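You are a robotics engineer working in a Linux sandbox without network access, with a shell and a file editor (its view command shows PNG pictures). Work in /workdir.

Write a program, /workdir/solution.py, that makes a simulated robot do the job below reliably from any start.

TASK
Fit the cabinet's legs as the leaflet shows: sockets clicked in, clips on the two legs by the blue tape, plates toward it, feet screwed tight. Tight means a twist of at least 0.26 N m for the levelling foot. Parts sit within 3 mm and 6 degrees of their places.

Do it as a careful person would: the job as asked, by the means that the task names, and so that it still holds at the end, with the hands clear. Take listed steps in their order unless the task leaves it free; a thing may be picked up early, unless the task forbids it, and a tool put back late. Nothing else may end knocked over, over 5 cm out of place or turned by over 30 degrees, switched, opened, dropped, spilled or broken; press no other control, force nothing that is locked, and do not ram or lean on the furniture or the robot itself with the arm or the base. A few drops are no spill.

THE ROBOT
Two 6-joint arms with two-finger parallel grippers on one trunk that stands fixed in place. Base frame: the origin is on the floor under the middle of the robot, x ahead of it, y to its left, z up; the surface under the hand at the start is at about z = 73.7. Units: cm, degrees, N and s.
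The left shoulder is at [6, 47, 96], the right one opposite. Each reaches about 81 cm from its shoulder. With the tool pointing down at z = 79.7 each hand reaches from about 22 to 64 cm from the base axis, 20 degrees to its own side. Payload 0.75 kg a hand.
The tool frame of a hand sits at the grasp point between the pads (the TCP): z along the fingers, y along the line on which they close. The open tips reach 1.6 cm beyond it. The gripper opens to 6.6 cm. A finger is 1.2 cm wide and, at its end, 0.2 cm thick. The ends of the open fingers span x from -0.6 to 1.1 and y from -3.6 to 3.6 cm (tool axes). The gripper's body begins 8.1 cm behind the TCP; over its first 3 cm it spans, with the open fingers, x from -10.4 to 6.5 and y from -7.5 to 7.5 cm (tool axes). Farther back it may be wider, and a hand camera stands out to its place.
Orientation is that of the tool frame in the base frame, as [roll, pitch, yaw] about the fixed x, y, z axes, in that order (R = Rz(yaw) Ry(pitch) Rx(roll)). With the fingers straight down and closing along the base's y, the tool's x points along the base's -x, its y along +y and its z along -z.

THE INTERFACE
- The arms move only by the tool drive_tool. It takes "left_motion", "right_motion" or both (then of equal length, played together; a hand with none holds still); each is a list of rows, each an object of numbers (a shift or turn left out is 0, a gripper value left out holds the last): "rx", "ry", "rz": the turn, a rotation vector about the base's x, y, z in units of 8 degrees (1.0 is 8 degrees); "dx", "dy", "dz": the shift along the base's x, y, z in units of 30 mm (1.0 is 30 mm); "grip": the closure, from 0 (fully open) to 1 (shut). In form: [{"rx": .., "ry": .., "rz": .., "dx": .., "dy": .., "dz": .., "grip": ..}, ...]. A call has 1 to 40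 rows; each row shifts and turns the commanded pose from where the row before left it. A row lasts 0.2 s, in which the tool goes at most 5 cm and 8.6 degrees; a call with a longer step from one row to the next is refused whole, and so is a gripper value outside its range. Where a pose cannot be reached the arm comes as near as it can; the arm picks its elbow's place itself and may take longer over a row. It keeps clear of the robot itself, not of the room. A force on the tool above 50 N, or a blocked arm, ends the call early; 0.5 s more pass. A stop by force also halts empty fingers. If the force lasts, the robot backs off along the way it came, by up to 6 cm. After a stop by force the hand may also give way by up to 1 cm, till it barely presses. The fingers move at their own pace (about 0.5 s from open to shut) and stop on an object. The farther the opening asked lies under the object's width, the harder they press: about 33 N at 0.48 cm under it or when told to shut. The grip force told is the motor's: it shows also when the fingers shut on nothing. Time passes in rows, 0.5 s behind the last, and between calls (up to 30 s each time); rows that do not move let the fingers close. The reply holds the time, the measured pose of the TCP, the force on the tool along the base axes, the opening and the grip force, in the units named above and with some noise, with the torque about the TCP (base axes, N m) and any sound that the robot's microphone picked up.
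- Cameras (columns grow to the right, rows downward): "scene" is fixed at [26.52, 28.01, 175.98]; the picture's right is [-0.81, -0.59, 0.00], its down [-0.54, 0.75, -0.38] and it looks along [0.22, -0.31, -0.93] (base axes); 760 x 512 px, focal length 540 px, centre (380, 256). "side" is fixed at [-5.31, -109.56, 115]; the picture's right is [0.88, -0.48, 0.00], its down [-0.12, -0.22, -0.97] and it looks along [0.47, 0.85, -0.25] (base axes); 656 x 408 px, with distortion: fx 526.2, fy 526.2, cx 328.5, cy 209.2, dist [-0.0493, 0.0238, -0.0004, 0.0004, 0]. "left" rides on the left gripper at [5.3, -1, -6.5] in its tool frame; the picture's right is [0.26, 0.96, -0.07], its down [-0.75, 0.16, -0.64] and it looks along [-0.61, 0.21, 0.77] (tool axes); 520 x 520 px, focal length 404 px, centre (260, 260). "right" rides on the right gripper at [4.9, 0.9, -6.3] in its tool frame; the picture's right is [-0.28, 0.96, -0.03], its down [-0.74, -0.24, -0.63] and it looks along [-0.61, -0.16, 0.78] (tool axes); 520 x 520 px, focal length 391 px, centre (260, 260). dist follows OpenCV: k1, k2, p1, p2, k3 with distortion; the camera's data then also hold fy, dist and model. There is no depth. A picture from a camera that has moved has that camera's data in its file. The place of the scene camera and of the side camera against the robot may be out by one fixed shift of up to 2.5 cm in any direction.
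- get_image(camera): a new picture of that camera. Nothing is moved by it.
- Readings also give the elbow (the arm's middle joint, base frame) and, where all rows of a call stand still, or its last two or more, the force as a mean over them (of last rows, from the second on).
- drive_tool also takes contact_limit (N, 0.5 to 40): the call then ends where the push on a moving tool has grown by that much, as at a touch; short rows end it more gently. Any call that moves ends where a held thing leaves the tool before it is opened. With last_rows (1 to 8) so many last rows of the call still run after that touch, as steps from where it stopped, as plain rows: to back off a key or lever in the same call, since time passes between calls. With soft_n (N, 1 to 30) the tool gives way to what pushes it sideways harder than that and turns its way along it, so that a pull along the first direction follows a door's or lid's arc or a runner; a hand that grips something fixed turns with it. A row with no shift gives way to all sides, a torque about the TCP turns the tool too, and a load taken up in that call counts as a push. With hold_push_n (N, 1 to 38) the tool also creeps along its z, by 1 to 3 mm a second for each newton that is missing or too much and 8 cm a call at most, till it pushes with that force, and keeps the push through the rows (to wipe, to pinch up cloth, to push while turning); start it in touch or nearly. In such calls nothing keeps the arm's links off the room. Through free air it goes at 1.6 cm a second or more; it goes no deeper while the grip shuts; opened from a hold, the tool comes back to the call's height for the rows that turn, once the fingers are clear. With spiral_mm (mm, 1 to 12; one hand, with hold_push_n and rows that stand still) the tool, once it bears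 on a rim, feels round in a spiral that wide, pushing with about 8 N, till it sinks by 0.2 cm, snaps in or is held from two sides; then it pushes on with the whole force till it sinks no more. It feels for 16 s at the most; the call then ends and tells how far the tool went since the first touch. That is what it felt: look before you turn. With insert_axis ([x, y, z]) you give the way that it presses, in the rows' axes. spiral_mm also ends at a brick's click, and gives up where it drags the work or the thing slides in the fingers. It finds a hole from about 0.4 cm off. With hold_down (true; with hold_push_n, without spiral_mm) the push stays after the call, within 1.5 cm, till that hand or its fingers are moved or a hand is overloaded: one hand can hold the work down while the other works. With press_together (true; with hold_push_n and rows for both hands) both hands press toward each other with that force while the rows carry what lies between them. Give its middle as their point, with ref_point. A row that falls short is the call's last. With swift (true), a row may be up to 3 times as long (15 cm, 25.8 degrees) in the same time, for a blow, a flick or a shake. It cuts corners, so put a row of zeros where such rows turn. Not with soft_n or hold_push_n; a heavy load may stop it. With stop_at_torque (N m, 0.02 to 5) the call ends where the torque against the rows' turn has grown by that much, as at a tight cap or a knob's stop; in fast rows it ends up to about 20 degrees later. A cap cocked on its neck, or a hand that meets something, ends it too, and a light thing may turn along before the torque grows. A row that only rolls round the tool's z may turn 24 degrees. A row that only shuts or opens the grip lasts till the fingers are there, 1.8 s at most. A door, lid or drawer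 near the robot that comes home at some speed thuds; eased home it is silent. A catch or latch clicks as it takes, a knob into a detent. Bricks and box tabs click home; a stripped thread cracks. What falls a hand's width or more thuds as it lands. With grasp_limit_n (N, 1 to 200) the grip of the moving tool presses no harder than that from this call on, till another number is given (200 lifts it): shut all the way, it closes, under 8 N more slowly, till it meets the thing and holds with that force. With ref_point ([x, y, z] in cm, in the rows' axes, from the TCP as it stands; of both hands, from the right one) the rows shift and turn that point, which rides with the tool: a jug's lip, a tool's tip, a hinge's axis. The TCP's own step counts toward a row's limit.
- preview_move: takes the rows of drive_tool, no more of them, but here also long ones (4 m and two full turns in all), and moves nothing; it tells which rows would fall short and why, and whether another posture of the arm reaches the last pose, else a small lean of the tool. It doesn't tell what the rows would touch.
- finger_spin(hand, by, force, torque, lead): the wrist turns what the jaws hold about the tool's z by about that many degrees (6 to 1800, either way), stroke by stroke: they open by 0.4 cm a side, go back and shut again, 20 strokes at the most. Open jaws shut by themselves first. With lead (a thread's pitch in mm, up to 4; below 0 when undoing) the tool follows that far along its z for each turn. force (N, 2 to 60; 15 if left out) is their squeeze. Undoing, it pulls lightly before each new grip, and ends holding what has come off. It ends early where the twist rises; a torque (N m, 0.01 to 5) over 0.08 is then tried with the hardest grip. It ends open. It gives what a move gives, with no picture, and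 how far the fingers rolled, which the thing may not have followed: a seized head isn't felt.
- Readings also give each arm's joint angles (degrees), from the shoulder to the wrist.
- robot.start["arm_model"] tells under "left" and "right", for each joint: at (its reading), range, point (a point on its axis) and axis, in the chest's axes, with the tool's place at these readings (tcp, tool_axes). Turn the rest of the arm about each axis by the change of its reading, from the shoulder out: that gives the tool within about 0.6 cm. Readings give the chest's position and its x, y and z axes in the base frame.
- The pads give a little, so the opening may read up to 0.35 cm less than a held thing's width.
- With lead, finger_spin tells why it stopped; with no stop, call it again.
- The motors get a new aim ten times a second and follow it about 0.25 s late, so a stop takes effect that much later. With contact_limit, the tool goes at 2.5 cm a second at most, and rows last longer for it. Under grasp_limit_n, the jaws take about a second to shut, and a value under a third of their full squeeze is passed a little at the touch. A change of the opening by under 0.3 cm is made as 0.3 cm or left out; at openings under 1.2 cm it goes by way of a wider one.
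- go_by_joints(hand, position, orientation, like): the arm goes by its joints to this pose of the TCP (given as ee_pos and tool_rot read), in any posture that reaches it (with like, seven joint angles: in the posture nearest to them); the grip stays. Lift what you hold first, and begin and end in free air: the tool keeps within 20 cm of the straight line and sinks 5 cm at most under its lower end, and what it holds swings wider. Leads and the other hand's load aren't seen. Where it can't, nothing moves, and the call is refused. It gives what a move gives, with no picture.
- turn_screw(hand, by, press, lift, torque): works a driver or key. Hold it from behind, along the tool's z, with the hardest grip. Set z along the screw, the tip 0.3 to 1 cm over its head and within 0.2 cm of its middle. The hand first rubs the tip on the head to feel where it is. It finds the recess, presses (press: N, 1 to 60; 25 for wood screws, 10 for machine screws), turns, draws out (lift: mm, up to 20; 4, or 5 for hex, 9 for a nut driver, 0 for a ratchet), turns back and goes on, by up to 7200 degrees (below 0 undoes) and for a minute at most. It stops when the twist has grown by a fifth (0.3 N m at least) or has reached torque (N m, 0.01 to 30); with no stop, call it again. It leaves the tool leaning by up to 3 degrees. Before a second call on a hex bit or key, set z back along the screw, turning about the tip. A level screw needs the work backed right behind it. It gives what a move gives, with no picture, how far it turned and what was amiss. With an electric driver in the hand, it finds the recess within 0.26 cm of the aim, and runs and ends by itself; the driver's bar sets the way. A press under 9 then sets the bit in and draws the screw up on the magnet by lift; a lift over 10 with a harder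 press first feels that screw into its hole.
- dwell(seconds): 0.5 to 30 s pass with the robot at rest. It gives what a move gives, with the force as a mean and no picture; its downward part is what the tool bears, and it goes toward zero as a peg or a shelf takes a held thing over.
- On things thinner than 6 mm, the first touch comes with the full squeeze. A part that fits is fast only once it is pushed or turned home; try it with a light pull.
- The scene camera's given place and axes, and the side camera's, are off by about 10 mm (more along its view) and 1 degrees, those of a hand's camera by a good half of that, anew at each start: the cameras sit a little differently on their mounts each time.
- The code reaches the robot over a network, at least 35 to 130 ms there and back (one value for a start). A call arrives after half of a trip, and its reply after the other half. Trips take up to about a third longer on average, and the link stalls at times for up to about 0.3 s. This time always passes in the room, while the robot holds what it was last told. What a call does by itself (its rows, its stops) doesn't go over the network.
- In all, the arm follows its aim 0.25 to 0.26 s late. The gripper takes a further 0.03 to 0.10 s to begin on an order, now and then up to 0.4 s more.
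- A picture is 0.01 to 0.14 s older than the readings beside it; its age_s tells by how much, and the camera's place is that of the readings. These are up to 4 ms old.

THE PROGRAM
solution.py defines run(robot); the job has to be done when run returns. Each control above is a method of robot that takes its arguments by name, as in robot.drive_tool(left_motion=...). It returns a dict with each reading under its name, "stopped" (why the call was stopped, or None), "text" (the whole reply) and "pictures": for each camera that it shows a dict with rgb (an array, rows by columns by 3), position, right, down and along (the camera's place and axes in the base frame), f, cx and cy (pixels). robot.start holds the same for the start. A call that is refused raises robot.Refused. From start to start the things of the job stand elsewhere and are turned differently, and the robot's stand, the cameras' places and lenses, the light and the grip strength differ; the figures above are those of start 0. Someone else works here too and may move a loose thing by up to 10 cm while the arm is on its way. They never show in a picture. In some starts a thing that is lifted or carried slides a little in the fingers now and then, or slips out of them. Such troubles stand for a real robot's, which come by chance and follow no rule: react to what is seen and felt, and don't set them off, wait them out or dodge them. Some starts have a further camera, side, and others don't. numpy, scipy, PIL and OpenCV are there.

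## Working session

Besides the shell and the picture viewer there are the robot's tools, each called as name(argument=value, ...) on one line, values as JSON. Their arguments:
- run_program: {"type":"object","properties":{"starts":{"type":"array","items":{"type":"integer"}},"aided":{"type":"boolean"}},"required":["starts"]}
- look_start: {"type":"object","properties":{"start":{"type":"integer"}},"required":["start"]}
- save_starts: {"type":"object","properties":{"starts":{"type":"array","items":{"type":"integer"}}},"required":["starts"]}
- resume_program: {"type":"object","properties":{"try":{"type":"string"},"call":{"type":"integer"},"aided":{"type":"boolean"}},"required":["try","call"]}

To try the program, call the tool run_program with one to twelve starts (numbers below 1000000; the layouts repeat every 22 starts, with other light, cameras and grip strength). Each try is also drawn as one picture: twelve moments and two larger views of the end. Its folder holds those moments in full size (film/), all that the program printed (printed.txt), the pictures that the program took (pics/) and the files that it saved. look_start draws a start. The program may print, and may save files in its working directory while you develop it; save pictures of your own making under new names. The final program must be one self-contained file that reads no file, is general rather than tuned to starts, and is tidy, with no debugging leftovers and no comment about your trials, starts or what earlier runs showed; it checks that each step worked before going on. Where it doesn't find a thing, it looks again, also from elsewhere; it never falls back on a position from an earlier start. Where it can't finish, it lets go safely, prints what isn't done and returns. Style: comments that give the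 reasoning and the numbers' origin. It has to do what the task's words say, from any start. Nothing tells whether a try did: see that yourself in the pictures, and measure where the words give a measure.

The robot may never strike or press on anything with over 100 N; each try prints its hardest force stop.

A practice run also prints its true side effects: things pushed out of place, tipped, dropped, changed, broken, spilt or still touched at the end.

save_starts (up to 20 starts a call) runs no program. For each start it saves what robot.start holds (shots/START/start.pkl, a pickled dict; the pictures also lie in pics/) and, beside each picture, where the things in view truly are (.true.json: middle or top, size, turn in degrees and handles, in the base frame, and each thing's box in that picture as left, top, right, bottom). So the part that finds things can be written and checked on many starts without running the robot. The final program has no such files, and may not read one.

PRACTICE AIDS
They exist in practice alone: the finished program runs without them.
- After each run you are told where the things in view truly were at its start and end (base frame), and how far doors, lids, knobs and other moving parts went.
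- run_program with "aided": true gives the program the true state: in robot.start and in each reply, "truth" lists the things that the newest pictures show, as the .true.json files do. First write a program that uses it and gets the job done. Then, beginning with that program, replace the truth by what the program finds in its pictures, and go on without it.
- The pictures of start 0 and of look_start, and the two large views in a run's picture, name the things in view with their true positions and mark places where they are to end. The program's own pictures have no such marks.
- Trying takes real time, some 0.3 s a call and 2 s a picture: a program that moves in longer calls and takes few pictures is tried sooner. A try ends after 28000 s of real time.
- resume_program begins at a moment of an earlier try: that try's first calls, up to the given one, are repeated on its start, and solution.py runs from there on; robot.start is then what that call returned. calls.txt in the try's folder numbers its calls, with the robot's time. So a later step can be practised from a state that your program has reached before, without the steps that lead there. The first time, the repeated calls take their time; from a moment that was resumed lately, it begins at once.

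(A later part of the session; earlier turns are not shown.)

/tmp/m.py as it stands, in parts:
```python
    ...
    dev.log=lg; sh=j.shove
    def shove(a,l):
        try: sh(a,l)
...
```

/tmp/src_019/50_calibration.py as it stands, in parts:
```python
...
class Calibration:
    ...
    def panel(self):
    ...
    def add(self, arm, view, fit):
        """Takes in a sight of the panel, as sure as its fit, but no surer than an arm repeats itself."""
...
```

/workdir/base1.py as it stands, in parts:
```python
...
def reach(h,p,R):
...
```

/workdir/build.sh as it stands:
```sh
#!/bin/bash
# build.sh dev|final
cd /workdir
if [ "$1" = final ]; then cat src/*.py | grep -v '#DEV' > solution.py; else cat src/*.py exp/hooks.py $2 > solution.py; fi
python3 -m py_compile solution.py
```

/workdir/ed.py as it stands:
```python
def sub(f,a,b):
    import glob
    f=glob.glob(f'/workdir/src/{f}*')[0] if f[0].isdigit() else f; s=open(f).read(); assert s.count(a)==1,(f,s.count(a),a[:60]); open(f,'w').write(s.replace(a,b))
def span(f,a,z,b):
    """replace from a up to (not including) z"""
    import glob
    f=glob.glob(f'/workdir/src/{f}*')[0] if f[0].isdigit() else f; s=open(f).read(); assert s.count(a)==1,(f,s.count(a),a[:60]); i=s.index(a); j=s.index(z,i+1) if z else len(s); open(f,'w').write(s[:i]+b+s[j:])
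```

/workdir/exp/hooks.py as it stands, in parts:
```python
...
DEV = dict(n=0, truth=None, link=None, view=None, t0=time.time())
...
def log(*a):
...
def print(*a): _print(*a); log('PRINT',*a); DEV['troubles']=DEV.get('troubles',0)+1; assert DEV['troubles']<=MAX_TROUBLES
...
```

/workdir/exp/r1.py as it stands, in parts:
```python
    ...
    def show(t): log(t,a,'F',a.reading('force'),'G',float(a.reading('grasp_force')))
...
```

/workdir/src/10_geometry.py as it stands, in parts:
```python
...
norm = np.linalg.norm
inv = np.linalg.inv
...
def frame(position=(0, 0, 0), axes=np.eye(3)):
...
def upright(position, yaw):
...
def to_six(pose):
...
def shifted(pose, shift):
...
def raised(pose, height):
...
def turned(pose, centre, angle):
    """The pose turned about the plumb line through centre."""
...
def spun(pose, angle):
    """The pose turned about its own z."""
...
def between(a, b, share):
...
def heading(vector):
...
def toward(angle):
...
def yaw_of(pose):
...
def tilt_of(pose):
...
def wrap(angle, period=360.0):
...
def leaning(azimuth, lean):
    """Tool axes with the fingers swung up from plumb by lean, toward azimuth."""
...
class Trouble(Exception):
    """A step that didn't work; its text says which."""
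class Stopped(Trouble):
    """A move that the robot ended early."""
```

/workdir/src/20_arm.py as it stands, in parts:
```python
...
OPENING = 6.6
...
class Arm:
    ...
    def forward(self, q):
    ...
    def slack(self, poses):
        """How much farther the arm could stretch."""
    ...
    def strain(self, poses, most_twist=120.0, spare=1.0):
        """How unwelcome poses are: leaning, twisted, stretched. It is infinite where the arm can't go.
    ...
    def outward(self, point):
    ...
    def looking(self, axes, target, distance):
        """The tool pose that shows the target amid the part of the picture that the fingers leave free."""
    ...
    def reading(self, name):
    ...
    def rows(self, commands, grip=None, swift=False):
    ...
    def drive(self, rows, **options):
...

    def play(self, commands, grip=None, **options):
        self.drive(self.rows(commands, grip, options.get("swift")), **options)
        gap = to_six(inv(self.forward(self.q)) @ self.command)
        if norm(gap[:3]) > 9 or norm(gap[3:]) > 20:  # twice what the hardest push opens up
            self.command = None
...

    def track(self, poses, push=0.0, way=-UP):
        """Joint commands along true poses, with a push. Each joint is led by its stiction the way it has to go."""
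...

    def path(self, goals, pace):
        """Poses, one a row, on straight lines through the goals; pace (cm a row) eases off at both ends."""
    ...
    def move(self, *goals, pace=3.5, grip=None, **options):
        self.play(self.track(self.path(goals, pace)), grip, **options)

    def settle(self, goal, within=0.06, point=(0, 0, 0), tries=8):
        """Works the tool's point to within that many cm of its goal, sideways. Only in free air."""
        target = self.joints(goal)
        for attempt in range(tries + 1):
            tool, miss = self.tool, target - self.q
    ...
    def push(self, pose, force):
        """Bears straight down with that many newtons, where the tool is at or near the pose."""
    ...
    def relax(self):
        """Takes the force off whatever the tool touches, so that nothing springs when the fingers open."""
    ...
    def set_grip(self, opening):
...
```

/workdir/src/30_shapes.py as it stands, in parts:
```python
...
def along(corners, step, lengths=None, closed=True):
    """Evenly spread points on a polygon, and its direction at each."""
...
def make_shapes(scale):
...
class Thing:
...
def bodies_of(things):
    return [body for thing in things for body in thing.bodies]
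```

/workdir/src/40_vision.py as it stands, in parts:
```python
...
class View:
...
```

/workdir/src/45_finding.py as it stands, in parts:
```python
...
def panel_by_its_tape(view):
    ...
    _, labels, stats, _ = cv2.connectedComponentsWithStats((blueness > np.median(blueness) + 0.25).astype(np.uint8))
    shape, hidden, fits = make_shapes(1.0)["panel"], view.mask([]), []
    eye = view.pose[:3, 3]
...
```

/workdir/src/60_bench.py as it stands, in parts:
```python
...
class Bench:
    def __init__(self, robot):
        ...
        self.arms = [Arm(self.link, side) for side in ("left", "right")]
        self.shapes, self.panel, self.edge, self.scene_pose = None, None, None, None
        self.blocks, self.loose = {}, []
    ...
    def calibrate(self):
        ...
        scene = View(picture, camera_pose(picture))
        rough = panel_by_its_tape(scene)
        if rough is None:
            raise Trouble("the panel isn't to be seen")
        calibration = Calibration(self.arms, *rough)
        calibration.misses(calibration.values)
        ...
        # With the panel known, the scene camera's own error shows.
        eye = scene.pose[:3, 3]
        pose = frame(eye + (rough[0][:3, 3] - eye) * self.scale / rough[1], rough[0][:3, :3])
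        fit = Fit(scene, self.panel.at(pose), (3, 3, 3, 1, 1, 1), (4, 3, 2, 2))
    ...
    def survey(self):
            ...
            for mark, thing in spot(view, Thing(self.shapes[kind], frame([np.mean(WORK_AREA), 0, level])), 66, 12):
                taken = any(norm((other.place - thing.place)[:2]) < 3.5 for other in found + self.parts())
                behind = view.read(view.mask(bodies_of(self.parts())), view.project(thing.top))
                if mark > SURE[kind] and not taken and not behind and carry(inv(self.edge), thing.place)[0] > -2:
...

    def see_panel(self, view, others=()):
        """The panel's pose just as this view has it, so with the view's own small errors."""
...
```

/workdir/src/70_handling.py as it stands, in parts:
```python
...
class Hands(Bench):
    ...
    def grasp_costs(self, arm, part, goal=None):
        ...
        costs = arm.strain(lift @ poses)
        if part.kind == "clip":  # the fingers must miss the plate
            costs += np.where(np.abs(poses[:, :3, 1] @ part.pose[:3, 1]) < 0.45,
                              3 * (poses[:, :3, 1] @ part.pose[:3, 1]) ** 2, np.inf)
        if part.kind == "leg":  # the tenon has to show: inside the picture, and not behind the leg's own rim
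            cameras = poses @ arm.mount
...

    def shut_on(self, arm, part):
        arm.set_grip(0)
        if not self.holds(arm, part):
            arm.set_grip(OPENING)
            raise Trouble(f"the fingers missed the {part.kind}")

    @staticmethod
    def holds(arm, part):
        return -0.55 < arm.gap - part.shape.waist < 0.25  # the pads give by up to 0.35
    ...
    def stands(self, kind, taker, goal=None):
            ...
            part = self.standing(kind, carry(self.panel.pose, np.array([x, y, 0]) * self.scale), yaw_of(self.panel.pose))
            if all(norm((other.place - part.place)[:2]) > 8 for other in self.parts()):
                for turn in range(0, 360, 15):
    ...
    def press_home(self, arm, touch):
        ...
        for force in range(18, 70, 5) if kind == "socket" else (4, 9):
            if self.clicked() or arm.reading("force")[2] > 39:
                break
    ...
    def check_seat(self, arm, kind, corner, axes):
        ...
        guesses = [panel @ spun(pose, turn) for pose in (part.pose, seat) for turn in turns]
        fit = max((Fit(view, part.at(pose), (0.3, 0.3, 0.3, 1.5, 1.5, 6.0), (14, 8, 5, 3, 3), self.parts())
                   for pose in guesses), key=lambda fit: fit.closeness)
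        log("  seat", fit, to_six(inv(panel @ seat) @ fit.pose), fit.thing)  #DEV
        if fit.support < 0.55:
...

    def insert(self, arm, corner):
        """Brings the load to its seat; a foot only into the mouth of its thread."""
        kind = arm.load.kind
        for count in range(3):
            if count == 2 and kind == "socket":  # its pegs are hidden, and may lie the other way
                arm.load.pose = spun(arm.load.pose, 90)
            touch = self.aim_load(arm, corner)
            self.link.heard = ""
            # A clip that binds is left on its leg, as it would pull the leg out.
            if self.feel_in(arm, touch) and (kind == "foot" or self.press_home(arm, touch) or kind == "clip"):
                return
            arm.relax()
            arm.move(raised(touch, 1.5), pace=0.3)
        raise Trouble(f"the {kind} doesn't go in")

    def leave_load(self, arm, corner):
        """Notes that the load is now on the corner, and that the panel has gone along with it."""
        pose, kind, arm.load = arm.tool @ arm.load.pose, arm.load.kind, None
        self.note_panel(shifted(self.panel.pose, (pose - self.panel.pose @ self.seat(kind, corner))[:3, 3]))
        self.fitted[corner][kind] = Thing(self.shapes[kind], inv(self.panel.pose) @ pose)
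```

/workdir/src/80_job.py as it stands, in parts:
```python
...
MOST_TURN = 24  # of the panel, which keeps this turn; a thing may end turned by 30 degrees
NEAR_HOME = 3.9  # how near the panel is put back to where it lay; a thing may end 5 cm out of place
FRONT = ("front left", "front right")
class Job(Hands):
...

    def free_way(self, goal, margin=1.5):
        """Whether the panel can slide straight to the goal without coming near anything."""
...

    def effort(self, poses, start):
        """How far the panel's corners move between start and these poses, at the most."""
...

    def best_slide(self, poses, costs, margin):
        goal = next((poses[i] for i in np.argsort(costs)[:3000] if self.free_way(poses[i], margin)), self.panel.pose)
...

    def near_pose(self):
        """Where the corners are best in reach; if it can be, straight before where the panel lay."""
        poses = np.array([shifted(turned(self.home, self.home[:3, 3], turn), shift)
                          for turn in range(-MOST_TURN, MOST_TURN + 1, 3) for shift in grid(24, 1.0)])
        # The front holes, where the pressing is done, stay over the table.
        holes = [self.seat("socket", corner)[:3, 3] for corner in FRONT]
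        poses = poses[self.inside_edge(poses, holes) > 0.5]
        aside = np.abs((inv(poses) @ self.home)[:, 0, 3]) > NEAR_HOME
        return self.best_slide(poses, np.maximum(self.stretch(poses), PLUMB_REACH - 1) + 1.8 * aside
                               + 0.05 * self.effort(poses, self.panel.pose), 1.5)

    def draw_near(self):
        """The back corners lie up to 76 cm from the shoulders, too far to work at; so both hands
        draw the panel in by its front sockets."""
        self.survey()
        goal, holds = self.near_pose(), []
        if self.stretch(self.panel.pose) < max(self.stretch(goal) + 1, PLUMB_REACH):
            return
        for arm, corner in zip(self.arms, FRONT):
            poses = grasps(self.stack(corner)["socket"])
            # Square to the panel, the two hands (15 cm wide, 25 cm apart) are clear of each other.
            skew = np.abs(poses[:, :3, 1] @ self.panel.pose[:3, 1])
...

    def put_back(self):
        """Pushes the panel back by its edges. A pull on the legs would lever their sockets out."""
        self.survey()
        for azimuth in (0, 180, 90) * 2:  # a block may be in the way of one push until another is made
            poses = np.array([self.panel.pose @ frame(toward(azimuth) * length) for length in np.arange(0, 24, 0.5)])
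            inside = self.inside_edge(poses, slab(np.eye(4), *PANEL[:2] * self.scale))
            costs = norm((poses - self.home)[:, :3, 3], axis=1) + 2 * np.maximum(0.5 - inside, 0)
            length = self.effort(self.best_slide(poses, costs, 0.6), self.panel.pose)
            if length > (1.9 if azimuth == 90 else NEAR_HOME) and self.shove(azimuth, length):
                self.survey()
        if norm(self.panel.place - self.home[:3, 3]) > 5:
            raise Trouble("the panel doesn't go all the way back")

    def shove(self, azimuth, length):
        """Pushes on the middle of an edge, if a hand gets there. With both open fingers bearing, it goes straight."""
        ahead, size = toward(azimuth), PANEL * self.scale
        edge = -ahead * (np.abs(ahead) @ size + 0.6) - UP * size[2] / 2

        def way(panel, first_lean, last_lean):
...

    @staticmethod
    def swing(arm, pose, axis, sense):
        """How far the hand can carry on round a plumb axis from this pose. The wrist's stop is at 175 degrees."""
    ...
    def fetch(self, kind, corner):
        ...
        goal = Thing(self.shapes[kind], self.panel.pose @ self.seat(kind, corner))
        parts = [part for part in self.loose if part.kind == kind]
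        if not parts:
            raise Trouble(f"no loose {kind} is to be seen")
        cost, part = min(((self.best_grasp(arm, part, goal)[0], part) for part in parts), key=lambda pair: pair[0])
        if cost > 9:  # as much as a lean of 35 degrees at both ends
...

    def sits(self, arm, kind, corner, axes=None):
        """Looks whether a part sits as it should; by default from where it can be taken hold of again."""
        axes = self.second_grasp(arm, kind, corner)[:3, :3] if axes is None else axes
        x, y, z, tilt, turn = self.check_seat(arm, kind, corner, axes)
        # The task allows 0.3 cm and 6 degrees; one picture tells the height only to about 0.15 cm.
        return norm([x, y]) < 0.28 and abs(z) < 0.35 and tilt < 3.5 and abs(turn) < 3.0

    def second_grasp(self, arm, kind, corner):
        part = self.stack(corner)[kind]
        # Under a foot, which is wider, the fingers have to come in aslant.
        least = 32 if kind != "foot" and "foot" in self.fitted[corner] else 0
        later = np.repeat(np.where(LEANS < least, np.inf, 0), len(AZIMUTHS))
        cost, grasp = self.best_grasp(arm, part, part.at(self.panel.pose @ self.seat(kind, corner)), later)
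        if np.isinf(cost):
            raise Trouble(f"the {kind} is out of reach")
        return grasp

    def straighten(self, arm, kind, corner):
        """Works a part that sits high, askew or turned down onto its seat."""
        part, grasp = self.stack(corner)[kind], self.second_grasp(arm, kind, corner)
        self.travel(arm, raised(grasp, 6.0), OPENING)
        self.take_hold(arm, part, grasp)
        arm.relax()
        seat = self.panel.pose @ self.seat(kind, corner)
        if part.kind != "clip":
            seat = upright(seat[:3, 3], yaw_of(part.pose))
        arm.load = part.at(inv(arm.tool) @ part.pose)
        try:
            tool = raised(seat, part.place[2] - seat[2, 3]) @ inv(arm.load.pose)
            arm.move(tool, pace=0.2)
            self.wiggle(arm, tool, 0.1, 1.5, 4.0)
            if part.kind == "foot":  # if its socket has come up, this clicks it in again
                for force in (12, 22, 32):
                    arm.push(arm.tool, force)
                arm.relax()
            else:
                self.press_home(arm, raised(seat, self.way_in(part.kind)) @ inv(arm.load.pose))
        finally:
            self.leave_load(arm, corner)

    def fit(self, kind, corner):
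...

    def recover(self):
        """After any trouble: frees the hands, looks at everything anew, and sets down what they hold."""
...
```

View /workdir/v/a.png

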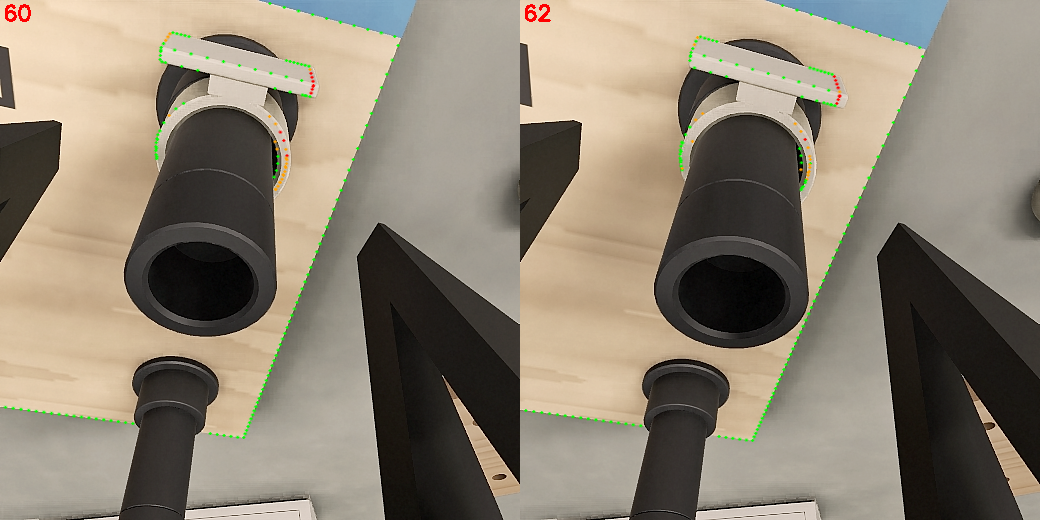

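```bash
cd /workdir && rm -rf /tmp/src_021 && cp -r src /tmp/src_021 && python3 - <<'E'
from ed import *
span('20','    def play(self, commands','    def track(','''    def play(self, commands, grip=None, **options):
        self.drive(self.rows(commands, grip, options.get("swift")), **options)

''')
sub('20','''        self.play(self.track(self.path(goals, pace)), grip, **options)
''','''        self.play(self.track(self.path(goals, pace)), grip, **options)
        gap = to_six(inv(self.forward(self.q)) @ self.command)
        if norm(gap[:3]) > 9 or norm(gap[3:]) > 20:  # twice what sag and stiction open up
            self.command = None
            raise Trouble(f"the {self.side} arm didn't follow")
''')
span('70','        if part.kind == "clip":  # the fingers must miss','        if part.kind == "leg":  # the tenon has','''        if part.kind == "clip":  # the fingers must miss the plate's corners, which a lean brings nearer
            skew = np.abs(poses[:, :3, 1] @ part.pose[:3, 1])
            costs += np.where(skew + 0.4 * norm(poses[:, :2, 2], axis=1) < 0.42, 3 * skew ** 2, np.inf)
''')
sub('70','arm.reading("force")[2] > 39:','arm.reading("force")[2] > 41:')
span('70','        fit = max((Fit(view, part.at(pose), (0.3, 0.3, 0.3, 1.5, 1.5, 6.0)','        log("  seat"','''        fit = max((Fit(view, part.at(pose), (0.3, 0.3, 0.3, 1.5, 1.5, 6.0), reaches, self.parts())
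                   for pose in guesses for reaches in ((14, 8, 5, 3, 3), (5, 3, 3))), key=lambda fit: fit.closeness)
''')
span('70','    def insert(self, arm, corner):','    def leave_load','''    def insert(self, arm, corner):
        """Brings the load onto its corner, a foot only into the mouth of its thread. Tells whether it got home."""
        kind = arm.load.kind
        for count in range(3):
            if count == 2 and kind == "socket":  # its pegs are hidden, and may lie the other way
                arm.load.pose = spun(arm.load.pose, 90)
            touch, home = self.aim_load(arm, corner), False
            self.link.heard = ""
            try:
                home = self.feel_in(arm, touch) and (kind == "foot" or self.press_home(arm, touch))
            finally:
                # A part that is well in stays there, whatever has happened: it would pull up what it is in.
                if home or self.sunk_by(arm, touch) > 0.55:
                    self.leave_load(arm, corner)
            if not arm.load:
                return home
            arm.relax()
            arm.move(raised(touch, 1.5), pace=0.3)
        raise Trouble(f"the {kind} doesn't go in")

''')
span('80','    def put_back(self):','    def shove','''    def put_back(self):
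        """Pushes the panel back by its edges. A pull on the legs would lever their sockets out."""
        self.survey()
        corners = slab(np.eye(4), *PANEL[:2] * self.scale)
        for azimuth in (90, 0, 180) * 2:  # a block may be in the way of one push until another is made
            poses = np.array([self.panel.pose @ frame(toward(azimuth) * length) for length in np.arange(0, 24, 0.5)])
            costs = norm((poses - self.home)[:, :3, 3], axis=1)
            if azimuth == 90:
                costs += 2 * np.maximum(0.5 - self.inside_edge(poses, corners), 0)
            elif costs[0] < NEAR_HOME + 0.5:
                continue
            length = self.effort(self.best_slide(poses, costs, 0.6), self.panel.pose)
            if length > 1.9 and self.shove(azimuth, length):
                self.survey()
        if norm(self.panel.place - self.home[:3, 3]) > 5:
            raise Trouble("the panel doesn't go all the way back")

''')
E
./build.sh dev && python3 /tmp/m.py
```

```text
 0 55.5 [  3.  -1. -24.] 90:14l(0, 0) clip lean 32 clip lean 32 1s
 1 57.3 [-3. -1. 24.] 90:13l(0, 0) clip lean 32 clip lean 32 1s
 2 57.6 [ 3.  1. 24.] 90:12r(0, 0) clip lean 32 clip lean 32 1s
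 3 60.0 [  4.  -1. -24.] 90:9l(0, 0) clip lean 32 clip lean 32 1s
 4 55.6 [1. 0. 3.] 90:14l(0, 0) clip lean 32 clip lean 32 1s
 5 57.8 [-0. -0.  6.] 90:5l(0, 0) 180:6r(10, 10) 90:4l(0, 0) the clip is out of reach clip lean 32 1s
 6 57.4 [ 3. -1. -9.] 90:7l(0, 0) clip lean 32 clip lean 32 1s
 7 56.5 [-3. -0.  3.] 90:16l(0, 0) clip lean 32 clip lean 32 1s
 8 61.3 [ 3. -0. -6.] 90:13l(10, 10) clip lean 32 clip lean 32 1s
 9 55.4 [ 3. -0. -3.] 90:8l(0, 0) clip lean 32 clip lean 32 1s
10 55.8 [-1. -0.  9.] 90:10l(0, 0) clip lean 32 clip lean 32 1s
11 57.0 [ 6. -0.  9.] 90:6l(0, 0) the panel doesn't go all the way back clip lean 32 clip lean 32 2s
12 55.4 [3. 0. 0.] 90:13l(-5, -5) clip lean 32 clip lean 32 1s
13 56.6 [ 2.  0. -0.] 90:8l(-5, -5) clip lean 32 clip lean 32 1s
14 59.8 [ 4.  2. -9.] 90:7l(0, 0) the clip is out of reach clip lean 32 1s
15 56.8 [4. 1. 6.] 90:8l(0, 0) clip lean 32 clip lean 32 1s
16 57.9 [  3.  -1. -18.] 90:11l(0, 0) clip lean 32 clip lean 32 1s
17 55.4 [-1.  0.  0.] 90:10r(0, 0) clip lean 32 clip lean 32 1s
18 56.8 [1. 0. 3.] 90:13l(0, 0) clip lean 32 clip lean 32 1s
19 56.4 [0. 0. 6.] 90:6l(-5, -5) 180:8r(0, 0) 90:8l(0, 0) clip lean 32 clip lean 32 1s
20 60.5 [-0.  0. 24.] 90:13r(0, 0) 180:12r(5, 10) clip lean 32 clip lean 32 2s
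21 55.8 [-3.  0.  3.] 90:7r(0, 0) clip lean 32 clip lean 32 1s
```

```bash
cd /workdir && cat > /tmp/m4.py <<'E'
import sys; sys.path.insert(0,'/workdir')
from t13 import *
for s in (5,14,11):
    j=layout(s); H=j.home; g=j.near_pose(); j.loose=[]; j.note_panel(g)
    for k,c in PLAN: j.fitted[c][k]=Thing(j.shapes[k],j.seat(k,c))
    j.survey=lambda:0; O=[]
    class Done(Exception): pass
    def lg(*a):
        if a[0]=='  shove': raise Done
    dev.log=lg; sh=j.shove
    def shove(a,l):
        try: sh(a,l)
        except Done: j.note_panel(j.panel.pose@frame(toward(a)*l))
    j.shove=shove
    try: j.put_back()
    except Trouble as e: pass
    c=FRONT[0]; arm=j.arms[0]; part=j.stack(c)['clip']; print(s,'home',H[:2,3],yaw_of(H),'near',g[:2,3],yaw_of(g),part.place,yaw_of(part.pose),{n:(b.place[:2],yaw_of(b.pose)) for n,b in j.blocks.items()},j.scale)
    poses,costs=j.grasp_costs(arm,part,part)
    for p,cst in zip(poses,costs):
        if 31<180-tilt_of(p)<37 and abs(p[:3,1]@part.pose[:3,1])<.25: print('   az %.0f ln %.0f cost %.1f slack %.1f room %.1f strain %.1f'%(wrap(heading(p[:3,1])-90),180-tilt_of(p),cst,arm.slack(p),j.room(p,6.1,part.place),arm.strain(p)))
E
python3 /tmp/m4.py
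```

```text
5 home [53.  11.2] -110.0 near [43.   7.2] -104.0 [47.49 26.34 77.51] -104.0 {'socket block': (array([55.54, 43.83]), 82.46410716665001), 'leg block': (array([ 49.93, -25.03]), 97.40441745478772)} 0.9746268656716417
   az -180 ln 32 cost inf slack 2.6 room 1.2 strain inf
   az -20 ln 32 cost inf slack 24.1 room 1.2 strain inf
   az -10 ln 32 cost inf slack 23.6 room 1.2 strain inf
   az 0 ln 32 cost inf slack 22.7 room 1.2 strain inf
   az 160 ln 32 cost inf slack 1.7 room 1.2 strain inf
   az 170 ln 32 cost inf slack 2.0 room 1.2 strain inf
   az -180 ln 36 cost inf slack 1.4 room 1.3 strain inf
   az -20 ln 36 cost inf slack 25.3 room 1.3 strain inf
   az -10 ln 36 cost inf slack 24.7 room 1.3 strain inf
   az 0 ln 36 cost inf slack 23.7 room 1.3 strain inf
   az 160 ln 36 cost inf slack 0.4 room 1.3 strain inf
   az 170 ln 36 cost inf slack 0.8 room 1.3 strain inf
14 home [49.5 10.9] -96.00000000000001 near [44.5  8.9] -105.00000000000001 [46.23 21.98 78.19] -105.00000000000001 {'socket block': (array([63.58, 47.02]), 79.87543101247871), 'leg block': (array([ 55.64, -25.23]), 67.20047974642232)} 0.9686567164179105
   az -20 ln 32 cost inf slack 22.8 room 1.2 strain inf
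   az -10 ln 32 cost inf slack 22.1 room 1.2 strain inf
   az 160 ln 32 cost inf slack 0.8 room 1.2 strain inf
   az 170 ln 32 cost inf slack 1.2 room 1.2 strain inf
   az -20 ln 36 cost inf slack 24.1 room 1.3 strain inf
   az -10 ln 36 cost inf slack 23.2 room 1.3 strain inf
   az 160 ln 36 cost inf slack -0.4 room 1.3 strain inf
   az 170 ln 36 cost inf slack 0.1 room 1.3 strain inf
11 home [50.8  7.5] -103.0 near [42.8  2.5] -94.0 [40.72 17.07 78.64] -94.0 {'socket block': (array([51.45, 43.79]), 76.15231286910182), 'leg block': (array([ 53.67, -29.83]), 97.56547550140928)} 1.0656716417910448
   az -180 ln 32 cost inf slack 4.4 room 1.0 strain inf
   az -170 ln 32 cost inf slack 5.6 room 1.0 strain inf
   az -10 ln 32 cost 7.5 slack 22.6 room 1.0 strain 3.0
   az 0 ln 32 cost 8.1 slack 21.2 room 1.0 strain 3.2
   az 10 ln 32 cost inf slack 19.5 room 1.0 strain 3.5
   az 170 ln 32 cost inf slack 3.4 room 1.0 strain inf
   az -180 ln 36 cost inf slack 3.4 room 1.1 strain inf
   az -170 ln 36 cost inf slack 4.7 room 1.1 strain inf
   az -10 ln 36 cost 8.4 slack 23.6 room 1.1 strain 3.3
   az 0 ln 36 cost 9.0 slack 22.0 room 1.1 strain 3.6
   az 10 ln 36 cost inf slack 20.1 room 1.1 strain 3.9
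   az 170 ln 36 cost inf slack 2.3 room 1.1 strain inf
```

```bash
cd /workdir && cat > /tmp/m5.py <<'E'
import sys; sys.path.insert(0,'/workdir')
from t13 import *
for s in (3,5,8,11,14,19,20):
    j=layout(s); H=j.home; o=[]
    poses = np.array([shifted(turned(H, H[:3, 3], turn), shift) for turn in range(-27,28, 3) for shift in grid(24, 1.0)])
    holes = [j.seat("socket", corner)[:3, 3] for corner in FRONT]
    poses = poses[j.inside_edge(poses, holes) > 0.5]; aside=np.abs((inv(poses)@H)[:,0,3]); R=inv(H)@poses; turn=np.abs(np.degrees(np.arctan2(R[:,1,0],R[:,0,0])))
    for lim,mt,mg in ((3.9,25,1.5),(4.4,25,1.0),(4.4,28,1.0),(30,25,1.5)):
        c=np.where((aside<lim)&(turn<mt),np.maximum(j.stretch(poses),55.5)+.05*j.effort(poses,H),np.inf)
        g=next(poses[i] for i in np.argsort(c) if j.free_way(poses[i],mg)); o.append('%.1f(%.1f %.0f)'%(j.stretch(g),(inv(g)@H)[0,3],yaw_of(inv(H)@g)))
    print(s,*o)
E
python3 /tmp/m5.py; grep -h "== .*foot\|== putting" runs/021_start30/log.txt runs/021_start42/log.txt runs/021_start33/log.txt
```

```text
3 60.0(-3.9 -24) 60.0(-4.1 -18) 60.0(-4.1 -18) 58.6(-6.3 -21)
5 59.8(-3.6 3) 59.1(-4.0 -0) 59.1(-4.0 -0) 57.8(-6.3 6)
8 61.3(-3.5 -6) 61.3(-4.0 -9) 61.3(-4.0 -9) 60.4(-5.8 -3)
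11 60.5(-3.5 6) 56.2(-4.2 12) 56.2(-4.2 12) 57.0(-5.5 9)
14 59.8(-3.2 -9) 59.1(-4.2 -9) 59.1(-4.2 -9) 59.8(-3.2 -9)
19 59.7(-3.9 3) 59.1(-4.2 6) 59.1(-4.2 6) 56.4(-8.2 6)
20 67.7(-3.4 24) 65.1(-4.0 24) 65.1(-4.0 24) 60.5(-11.9 24)
 686 #67 c498 == back right foot 0
 902 #70 c619 == front right foot 0
1053 #73 c684 == back left foot 0
1068 #74 c694 == back left foot 1
1328 #80 c845 == front left foot 0
1511 #85 c934 == putting the panel back 0
 718 #65 c526 == back right foot 0
 869 #68 c599 == front right foot 0
1019 #71 c670 == back left foot 0
1289 #76 c827 == front left foot 0
1490 #81 c931 == putting the panel back 0
1570 #86 c957 == putting the panel back 1
 697 #65 c475 == back right foot 0
 844 #68 c540 == front right foot 0
 994 #71 c612 == back left foot 0
1179 #76 c707 == front left foot 0
1390 #81 c819 == putting the panel back 0
1442 #84 c835 == putting the panel back 1
```

```bash
cd /workdir && python3 - <<'E'
from ed import *
sub('10','''    """A move that the robot ended early."""
''','''    """A move that the robot ended early."""


class Missing(Trouble):
    """A part that the fingers didn't find between them."""
''')
span('70','    def shut_on(self','    @staticmethod\n    def holds','''    def shut_on(self, arm, part):
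        arm.set_grip(0)
        if not self.holds(arm, part):
            trouble = Missing if arm.gap < part.shape.waist else Trouble
            arm.set_grip(OPENING)
            raise trouble(f"the fingers missed the {part.kind}")

''')
sub('80','NEAR_HOME = 3.9','NEAR_HOME = 4.3')
sub('80','''+ 1.8 * aside
                               + 0.05 * self.effort(poses, self.panel.pose), 1.5)''','''+ 3.0 * aside
                               + 0.05 * self.effort(poses, self.panel.pose), 1.1)''')
sub('80','''            elif costs[0] < NEAR_HOME + 0.5:
                continue''','''            elif costs[0] < 4.9:  # a push from the side tends to turn the clips, so it is made only if needed
                continue''')
sub('80','if length > 1.9 and self.shove(azimuth, length):','if length > (0.9 if costs[0] > 4.9 else 1.9) and self.shove(azimuth, length):')
span('80','    def sits(self','    def recover(self','''    def sits(self, arm, kind, corner, axes=None):
        """Looks whether a part sits as it should; by default from where it can be taken hold of again."""
        if axes is None:
            cost, grasp = self.second_grasp(arm, kind, corner)
            axes = grasp[:3, :3] if np.isfinite(cost) else leaning(arm.outward(grasp[:3, 3]), 0)
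        x, y, z, tilt, turn = self.check_seat(arm, kind, corner, axes)
        # The task allows 0.3 cm and 6 degrees. One picture tells the height only to about 0.15 cm,
        # and a part that seems lower than its seat is on it.
        return norm([x, y]) < 0.28 and z < 0.35 and tilt < 3.5 and abs(turn) < 3.0

    def second_grasp(self, arm, kind, corner):
        part = self.stack(corner)[kind]
        # Under a foot, which is wider, the fingers have to come in aslant.
        least = 32 if kind != "foot" and "foot" in self.fitted[corner] else 0
        later = np.repeat(np.where(LEANS < least, np.inf, 0), len(AZIMUTHS))
        return self.best_grasp(arm, part, part.at(self.panel.pose @ self.seat(kind, corner)), later)

    def straighten(self, arm, kind, corner):
        """Works a part that sits high, askew or turned down onto its seat. Tells whether it got there."""
        part, (cost, grasp) = self.stack(corner)[kind], self.second_grasp(arm, kind, corner)
        if np.isinf(cost):
            raise Trouble(f"the {kind} is out of reach")
        self.travel(arm, raised(grasp, 6.0), OPENING)
        try:
            self.take_hold(arm, part, grasp)
        except Missing:
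            del self.fitted[corner][kind]
            raise
        arm.relax()
        seat = self.panel.pose @ self.seat(kind, corner)
        if kind != "clip":
            seat = upright(seat[:3, 3], yaw_of(part.pose))
        arm.load, height = Thing(part.shape, inv(arm.tool) @ part.pose, sunk=False), part.place[2] - seat[2, 3]
        if kind != "foot" and height > self.way_in(kind) - 0.35:  # it only stands on its hole
            arm.move(raised(arm.tool, 2.5), pace=0.6)
            return self.insert(arm, corner)
        try:
            tool = raised(seat, height) @ inv(arm.load.pose)
            arm.move(tool, pace=0.2)
            self.wiggle(arm, tool, 0.1, 1.5, 4.0)
            if kind != "foot":
                return self.press_home(arm, raised(seat, self.way_in(kind)) @ inv(arm.load.pose))
            for force in (12, 22, 32):  # if the foot is high because its socket has come up, this clicks that in again
                arm.push(arm.tool, force)
            arm.relax()
            return True
        finally:
            self.leave_load(arm, corner)

    def fit(self, kind, corner):
        arm = self.arm_for(corner)
        right = kind in self.fitted[corner] and self.sits(arm, kind, corner)
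        # Whether a socket has clicked and a foot is tight doesn't show.
        if not right or kind in ("socket", "foot") and (kind, corner) not in self.done:
            self.done.discard((kind, corner))
            self.link.heard = ""
            if kind in self.fitted[corner]:
                home = self.straighten(arm, kind, corner)
            else:
                self.fetch(kind, corner)
                home = self.insert(arm, corner)
            if kind == "foot":
                self.screw(arm, corner)
            self.let_go(arm)
            right = self.sits(arm, kind, corner, arm.tool[:3, :3])
            if kind == "socket":
                right = self.clicked() or right and home
            if not right:
                raise Trouble(f"the {kind} doesn't sit right")
        self.fitted[corner][kind].pose = self.seat(kind, corner)
        self.done.add((kind, corner))

''')
E
./build.sh dev && sed -i 's/j.second_grasp(j.arm_for(c),.clip.,c))))/j.second_grasp(j.arm_for(c),"clip",c)[1])))/' /tmp/m.py && python3 /tmp/m.py; nproc; for a in "0 1 2 3 4 5" "6 7 8 9 10 11" "12 13 14 15 16" "17 18 19 20 21"; do python3 /tmp/m3.py $a > "/tmp/o_$a.txt" & done; wait; cat /tmp/o_*.txt | grep -c . ; grep -h '!!' /tmp/o_*.txt; grep -h "^11 \|^5 \|^19 \|^14 " /tmp/o_*.txt
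```

```text
 0 55.5 [  3.  -1. -24.] 90:14l(0, 0) clip lean 32 clip lean 32 1s
 1 57.3 [-3. -1. 24.] 90:13l(0, 0) clip lean 32 clip lean 32 1s
 2 56.3 [ 1.  1. 24.] 90:12r(0, 0) clip lean 32 clip lean 32 1s
 3 60.0 [  4.  -1. -18.] 90:11l(0, 0) clip lean 32 clip lean 32 1s
 4 55.6 [1. 0. 3.] 90:14l(0, 0) clip lean 32 clip lean 32 1s
 5 59.1 [ 4. -0. -0.] 90:8l(0, 0) clip lean 0 clip lean 32 1s
 6 56.8 [ 4. -1. -9.] 90:7l(0, 0) clip lean 32 clip lean 32 1s
 7 56.5 [-3. -0.  3.] 90:16l(0, 0) clip lean 32 clip lean 32 1s
 8 61.3 [ 4. -1. -9.] 90:12l(5, 5) clip lean 32 clip lean 32 1s
 9 55.4 [ 3. -0. -3.] 90:8l(0, 0) clip lean 32 clip lean 32 1s
10 55.8 [-1. -0.  9.] 90:10l(0, 0) clip lean 32 clip lean 32 1s
11 56.2 [ 4.  1. 12.] 90:11l(-5, -5) clip lean 32 clip lean 32 1s
12 55.4 [4. 0. 0.] 90:12l(0, 0) clip lean 32 clip lean 32 1s
13 55.9 [ 3. -1. -0.] 90:5l(-5, -5) 90:2l(0, 0) clip lean 32 clip lean 32 1s
14 59.8 [ 4.  2. -9.] 90:7l(0, 0) clip lean 0 clip lean 32 1s
15 56.8 [4. 1. 6.] 90:8l(0, 0) clip lean 32 clip lean 32 1s
16 57.6 [  0.   0. -24.] 90:2l(0, 0) 180:3r(-5, 0) 90:7l(0, 0) clip lean 32 clip lean 32 1s
17 55.4 [-1.  0.  0.] 90:10r(0, 0) clip lean 32 clip lean 32 1s
18 56.8 [1. 0. 3.] 90:13l(0, 0) clip lean 32 clip lean 32 1s
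19 56.0 [-0. -0. -3.] 90:2l(0, 0) 180:9r(0, 0) 90:8l(0, 0) clip lean 32 clip lean 32 1s
20 60.0 [-0. -0. 24.] 90:12l(5, 5) 180:10r(10, 10) clip lean 32 clip lean 32 2s
21 55.2 [-4.  0. -0.] 90:8r(0, 0) clip lean 32 clip lean 32 1s
2
22
5 sL0/0 sL0/6>sR24/5 sL4/1 sL0/3>sR12/3 lR8/2 lR8/2 lR16/4>lL4/2 lR12/4>lL4/1 cL0/0 cL0/6>cR12/5 fR12/3 fR0/0 fR20/5>fL8/2 fR20/3>fL0/0 7s
14 sL0/0 sL16/7>sR12/3 sL0/1 sL12/5>sR12/3 lR12/3 lR8/2 lR24/8>lL8/2 lR12/4>lL8/2 cL0/0 cL0/6>cR8/4 fR12/3 fR0/0 fR16/5>fL8/2 fR16/4>fL0/0 9s
19 sL0/0 sL0/5>sR20/5 sL0/0 sL0/1>sR0/1 lR8/3 lR8/3 lR24/6>lL4/2 lR0/2>lL8/2 cL0/0 cL0/3>cR0/2 fR4/1 fR0/0 fR20/4>fL0/0 fR0/1>fL0/0 8s
11 sL0/0 sL0/2>sR4/2 sL0/0 sL0/1>sR0/1 lR12/3 lR12/3 lR24/6>lL8/2 lR0/3>lL8/2 cL0/1 cL0/2>cR0/1 fR4/1 fR0/0 fR16/3>fL0/0 fR0/0>fL0/0 5s
```

```bash
cd /workdir && python3 - <<'E'
from ed import *
span('80','    def free_way(self','    def effort(self','''    def free_way(self, start, goal, margin):
        """Whether the panel can slide straight from start to goal without coming near anything."""
        rims = [along(slab(block.pose, *BOARDS[name][:2] * self.scale), 0.5)[0] for name, block in self.blocks.items()]
        rims += [body for part in self.loose if self.panel.outside(part.place) > 0 for body in part.bodies]
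        points = np.vstack(rims + [np.zeros((1, 3))])
        gaps = [self.panel.at(between(start, goal, share)).outside(points).min() for share in np.linspace(0, 1, 9)]
        return min(gaps) > min(margin, gaps[0] - 0.2)

''')
span('80','    def best_slide(self','    def draw_near(self','''    def near_pose(self):
        """Where the corners are best in reach. A place from which one straight push brings the panel
        home again is worth 3 cm of reach."""
        poses = np.array([shifted(turned(self.home, self.home[:3, 3], turn), shift)
                          for turn in range(-MOST_TURN, MOST_TURN + 1, 3) for shift in grid(24, 1.0)])
        # The front holes, where the pressing is done, stay over the table.
        poses = poses[self.inside_edge(poses, [self.seat("socket", corner)[:3, 3] for corner in FRONT]) > 0.5]
        costs = np.maximum(self.stretch(poses), PLUMB_REACH - 1) + 0.05 * self.effort(poses, self.panel.pose)
        least, best = self.stretch(self.panel.pose), self.panel.pose
        for i in np.argsort(costs):
            aside, back = (inv(poses[i]) @ self.home)[:2, 3]
            cost = costs[i] + 3 * (abs(aside) > NEAR_HOME)
            if cost < least and self.free_way(self.panel.pose, poses[i], 1.1):
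                if not self.free_way(poses[i], poses[i] @ frame([0, back - 1, 0]), 0.6):
                    cost = costs[i] + 3
                if cost < least:
                    least, best = cost, poses[i]
        log("slide", to_six(self.panel.pose), to_six(best), self.stretch(best))  #DEV
        return best

''')
span('80','    def put_back(self):','    def shove','''    def put_back(self):
        """Pushes the panel back by its edges. A pull on the legs would lever their sockets out."""
        self.survey()
        corners, lengths = slab(np.eye(4), *PANEL[:2] * self.scale), np.arange(0, 24, 0.5)
        for azimuth in (90, 0, 180) * 2:  # a block may be in the way of one push until another is made
            poses = np.array([self.panel.pose @ frame(toward(azimuth) * length) for length in lengths])
            costs = norm((poses - self.home)[:, :3, 3], axis=1)
            if azimuth == 90:
                costs += 2 * np.maximum(0.5 - self.inside_edge(poses, corners), 0)
            elif costs[0] < 4.9:  # a push from the side tends to turn the clips, so it is made only if needed
                continue
            length = next(lengths[i] for i in np.argsort(costs) if self.free_way(poses[0], poses[i], 0.5))
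            if length > (0.9 if costs[0] > 4.9 else 1.9) and self.shove(azimuth, length):
                self.survey()
        if norm(self.panel.place - self.home[:3, 3]) > 5:
            raise Trouble("the panel doesn't go all the way back")

''')
sub('80','''        parts = [part for part in self.loose if part.kind == kind]
        if not parts:
            raise Trouble(f"no loose {kind} is to be seen")
''','''        parts = [part for part in self.loose if part.kind == kind] or [self.search(kind)]
''')
sub('60','''    def see_panel(self, view, others=()):''','''    def search(self, kind):
        """Looks for a loose part that the scene picture doesn't show, with each hand over its side of the table."""
        for arm, (ahead, inward) in itertools.product(self.arms, ((36, 0), (55, 0), (52, 22), (36, 22), (42, 44))):
            guess = self.standing(kind, arm.shoulder + [ahead, -np.sign(arm.shoulder[1]) * inward, 0], 0)
            view = self.look_at(arm, guess, leaning(arm.outward(guess.place), 0), 32.0)
            for mark, thing in spot(view, guess, 15, 6, self.parts(), (1.0, 1.0, 2.0, 0.7, 0.7, 15.0)):
                log("  search", mark, thing)  #DEV
                if mark > SURE[kind] and not near_any(thing, self.parts()):
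                    self.loose.append(self.standing(kind, thing.place, yaw_of(thing.pose)))
                    return self.loose[-1]
        raise Trouble(f"no loose {kind} is to be seen")

    def see_panel(self, view, others=()):''')
sub('60','''                taken = any(norm((other.place - thing.place)[:2]) < 3.5 for other in found + self.parts())
''','''                taken = near_any(thing, found + self.parts())
''')
sub('30','''    return [body for thing in things for body in thing.bodies]

''','''    return [body for thing in things for body in thing.bodies]


def near_any(thing, others, distance=3.5):
    return any(norm((other.place - thing.place)[:2]) < distance for other in others)
''')
sub('70','if all(norm((other.place - part.place)[:2]) > 8 for other in self.parts()):','if not near_any(part, self.parts(), 8):')
span('60','        rough = panel_by_its_tape(scene)','        calibration = Calibration','''        rough, middle = panel_by_its_tape(scene), np.array([np.mean(WORK_AREA), 0, TABLE_GUESS])
        for arm in self.arms:
            if rough is None:
                self.travel(arm, arm.looking(leaning(arm.outward(middle), 0), middle, 55), OPENING)
                rough = panel_by_its_tape(self.view(arm, 0.7))
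        if rough is None:
            raise Trouble("the panel isn't to be seen")
''')
span('60','        eye = scene.pose[:3, 3]\n','        self.scene_pose =','''        guesses = [self.panel.at(spun(raised(self.panel.pose, height), turn))
                   for height in (-3, 0, 3) for turn in (-2, 0, 2)]
        pose = (peaks(scene, guesses, grid(8, 0.3), 2.0, scene.mask([]), 1) or [self.panel.pose])[0]
        fit = Fit(scene, self.panel.at(pose), (3, 3, 3, 1, 1, 1), (6, 4, 3, 2, 2))
''')
sub('45','make_shapes(1.0)["panel"], view.mask([]), []','make_shapes(1.0)["panel"], view.mask(view.cover), []')
E
tail -5 src/30_shapes.py | cat -A | tail -4; ./build.sh dev; cat t5.py | head -30; cat t12.py; cat dev.py
```

```text
$
def near_any(thing, others, distance=3.5):$
    return any(norm((other.place - thing.place)[:2]) < distance for other in others)$
$
from dev import *
def scene(s):
    p=start(s)['pictures']['scene']; T=truth(s); v=View(p,camera_pose(p)); pan=T['cabinet floor panel'][0]; sc=(pan['size'][0]+pan['size'][1])/67; S=make_shapes(sc); P=true_pose(pan,S)
    f=f'v/scene{s}.npy'
    if not os.path.exists(f):
        pose,scale=panel_by_its_tape(v); eye=v.pose[:3,3]
        F=Fit(v,Thing(S['panel'],frame(eye+(pose[:3,3]-eye)*sc/scale,pose[:3,:3])),(3,3,3,1,1,1),(4,3,2,2)); np.save(f,P@inv(F.pose)@v.pose)
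    v.pose=np.load(f); return v,S,P,T,sc
if __name__=='__main__':
  ims=[];cl=[]
  for s in range(26):
    v,S,P,T,sc=scene(s); z=P[2,3]-1.8*sc; E=table_edge(v,z,Thing(S['panel'],P))
    X,Y=np.meshgrid(np.arange(48,18,-.25),np.arange(48,-48,-.25),indexing='ij')
    u=v.project(np.stack([X,Y,X*0+z],-1)).astype(np.float32); im=cv2.remap(v.rgb[:,:,::-1].astype(np.uint8),u[...,0],u[...,1],1)
    for y in range(-45,46,5):
        q=carry(E,[0,y,0]); cv2.circle(im,(int((48-q[1])*4),int((48-q[0])*4)),1,(0,0,255),-1)
    cv2.putText(im,str(s),(3,20),0,.7,(0,0,255),2); ims.append(im)
    for t in T['kick board clip'][:1]:
        c=v.project(true_pose(t,S)[:3,3]+UP); cl.append(cv2.resize(cv2.getRectSubPix(v.rgb[:,:,::-1].astype(np.uint8),(40,40),tuple(c.tolist())),None,fx=3,fy=3,interpolation=cv2.INTER_NEAREST))
  ims+=[np.hstack(cl[i:i+3]) for i in range(0,18,3)]
  mont(ims,'v/a.png',4,1)
"""offline replay of see_load / see_panel on saved pictures"""
from t11 import *
import dev,types
def L(*a): print('   ',*['%.2f/%d c%.2f'%(x.support,x.count,x.closeness) if isinstance(x,Fit) else x.place if isinstance(x,Thing) else x for x in a])
dev.log=L
def bench(d):
    b=Job.__new__(Job); W=world(d); b.shapes=make_shapes(d['scale']); b.panel=W[0]; b.blocks={t.kind:t for t in W[1:] if t.kind in BOARDS}; b.fitted={c:{} for c in CORNERS}; b.loose=[]
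    for t in W:
        if t.kind in STEPS:
            local=inv(b.panel.pose)@t.pose; c=[c for c in CORNERS if norm((local-b.seat(t.kind,c))[:2,3])<1.5]
            if c: b.fitted[c[0]][t.kind]=t.at(local)
            else: b.loose.append(t)
    arm=types.SimpleNamespace(tool=d['tool'],gap=d['gap'],load=d['load'] and Thing(b.shapes[d['load'][0]],d['load'][1],False))
    return b,arm
if __name__=='__main__':
  for a in sys.argv[1:]:
    run,n=a.split(':'); d=loadp(run,n); b,arm=bench(d); v=mkview(d); print(a)
    try:
        if arm.load: b.see_load(arm,v)
        b.see_panel(v)
    except Trouble as e: print('   TROUBLE',e)
import glob,pickle,sys,time,os
from tools import start,truth,mont
exec(''.join(open(f).read() for f in sorted(glob.glob('/workdir/src/*.py'))))
def log(*a): pass
np.set_printoptions(precision=2,suppress=True,linewidth=170)
KIND={'leg socket':'socket','cabinet leg':'leg','kick board clip':'clip','levelling foot':'foot','cabinet floor panel':'panel'}
def true_pose(t,shapes):
    sh=shapes[KIND[t['name']]]; c=np.array(t['centre'],float); sc=shapes['leg'].waist/3.2
    if sh.name=='panel': return upright(c+UP*.9*sc,t['yaw'])
    c[2]-=(sh.height-sh.stem)/2
    if sh.name=='clip': c+=rot_z(t['yaw'])@[0,.45*sc,0]
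    return upright(c,t['yaw'])
def draw(view,fits,text='',k=1):
    im=view.rgb[:,:,::-1].astype(np.uint8).copy(); im=(255*(im/255.)**.7).astype(np.uint8)
    m=view.mask(view.cover).astype(np.uint8); cs,_=cv2.findContours(1-m,cv2.RETR_LIST,cv2.CHAIN_APPROX_SIMPLE); cv2.drawContours(im,cs,-1,(255,255,0),1)
    im=cv2.resize(im,None,fx=k,fy=k,interpolation=cv2.INTER_CUBIC)
    for f in fits:
        if hasattr(f,'debug'):
            px,n,off,found,miss,_=f.debug
            for p,ok,ms in zip(px,found,miss): cv2.circle(im,tuple(np.round(((p+.5)*k-.5)*16).astype(int).tolist()),18,(0,255,0) if ok and abs(ms)<1.3 else (0,160,255) if ok else (0,0,255),-1,cv2.LINE_AA,4)
    cv2.putText(im,text,(3,20),0,.6,(0,0,255),2); return im
```

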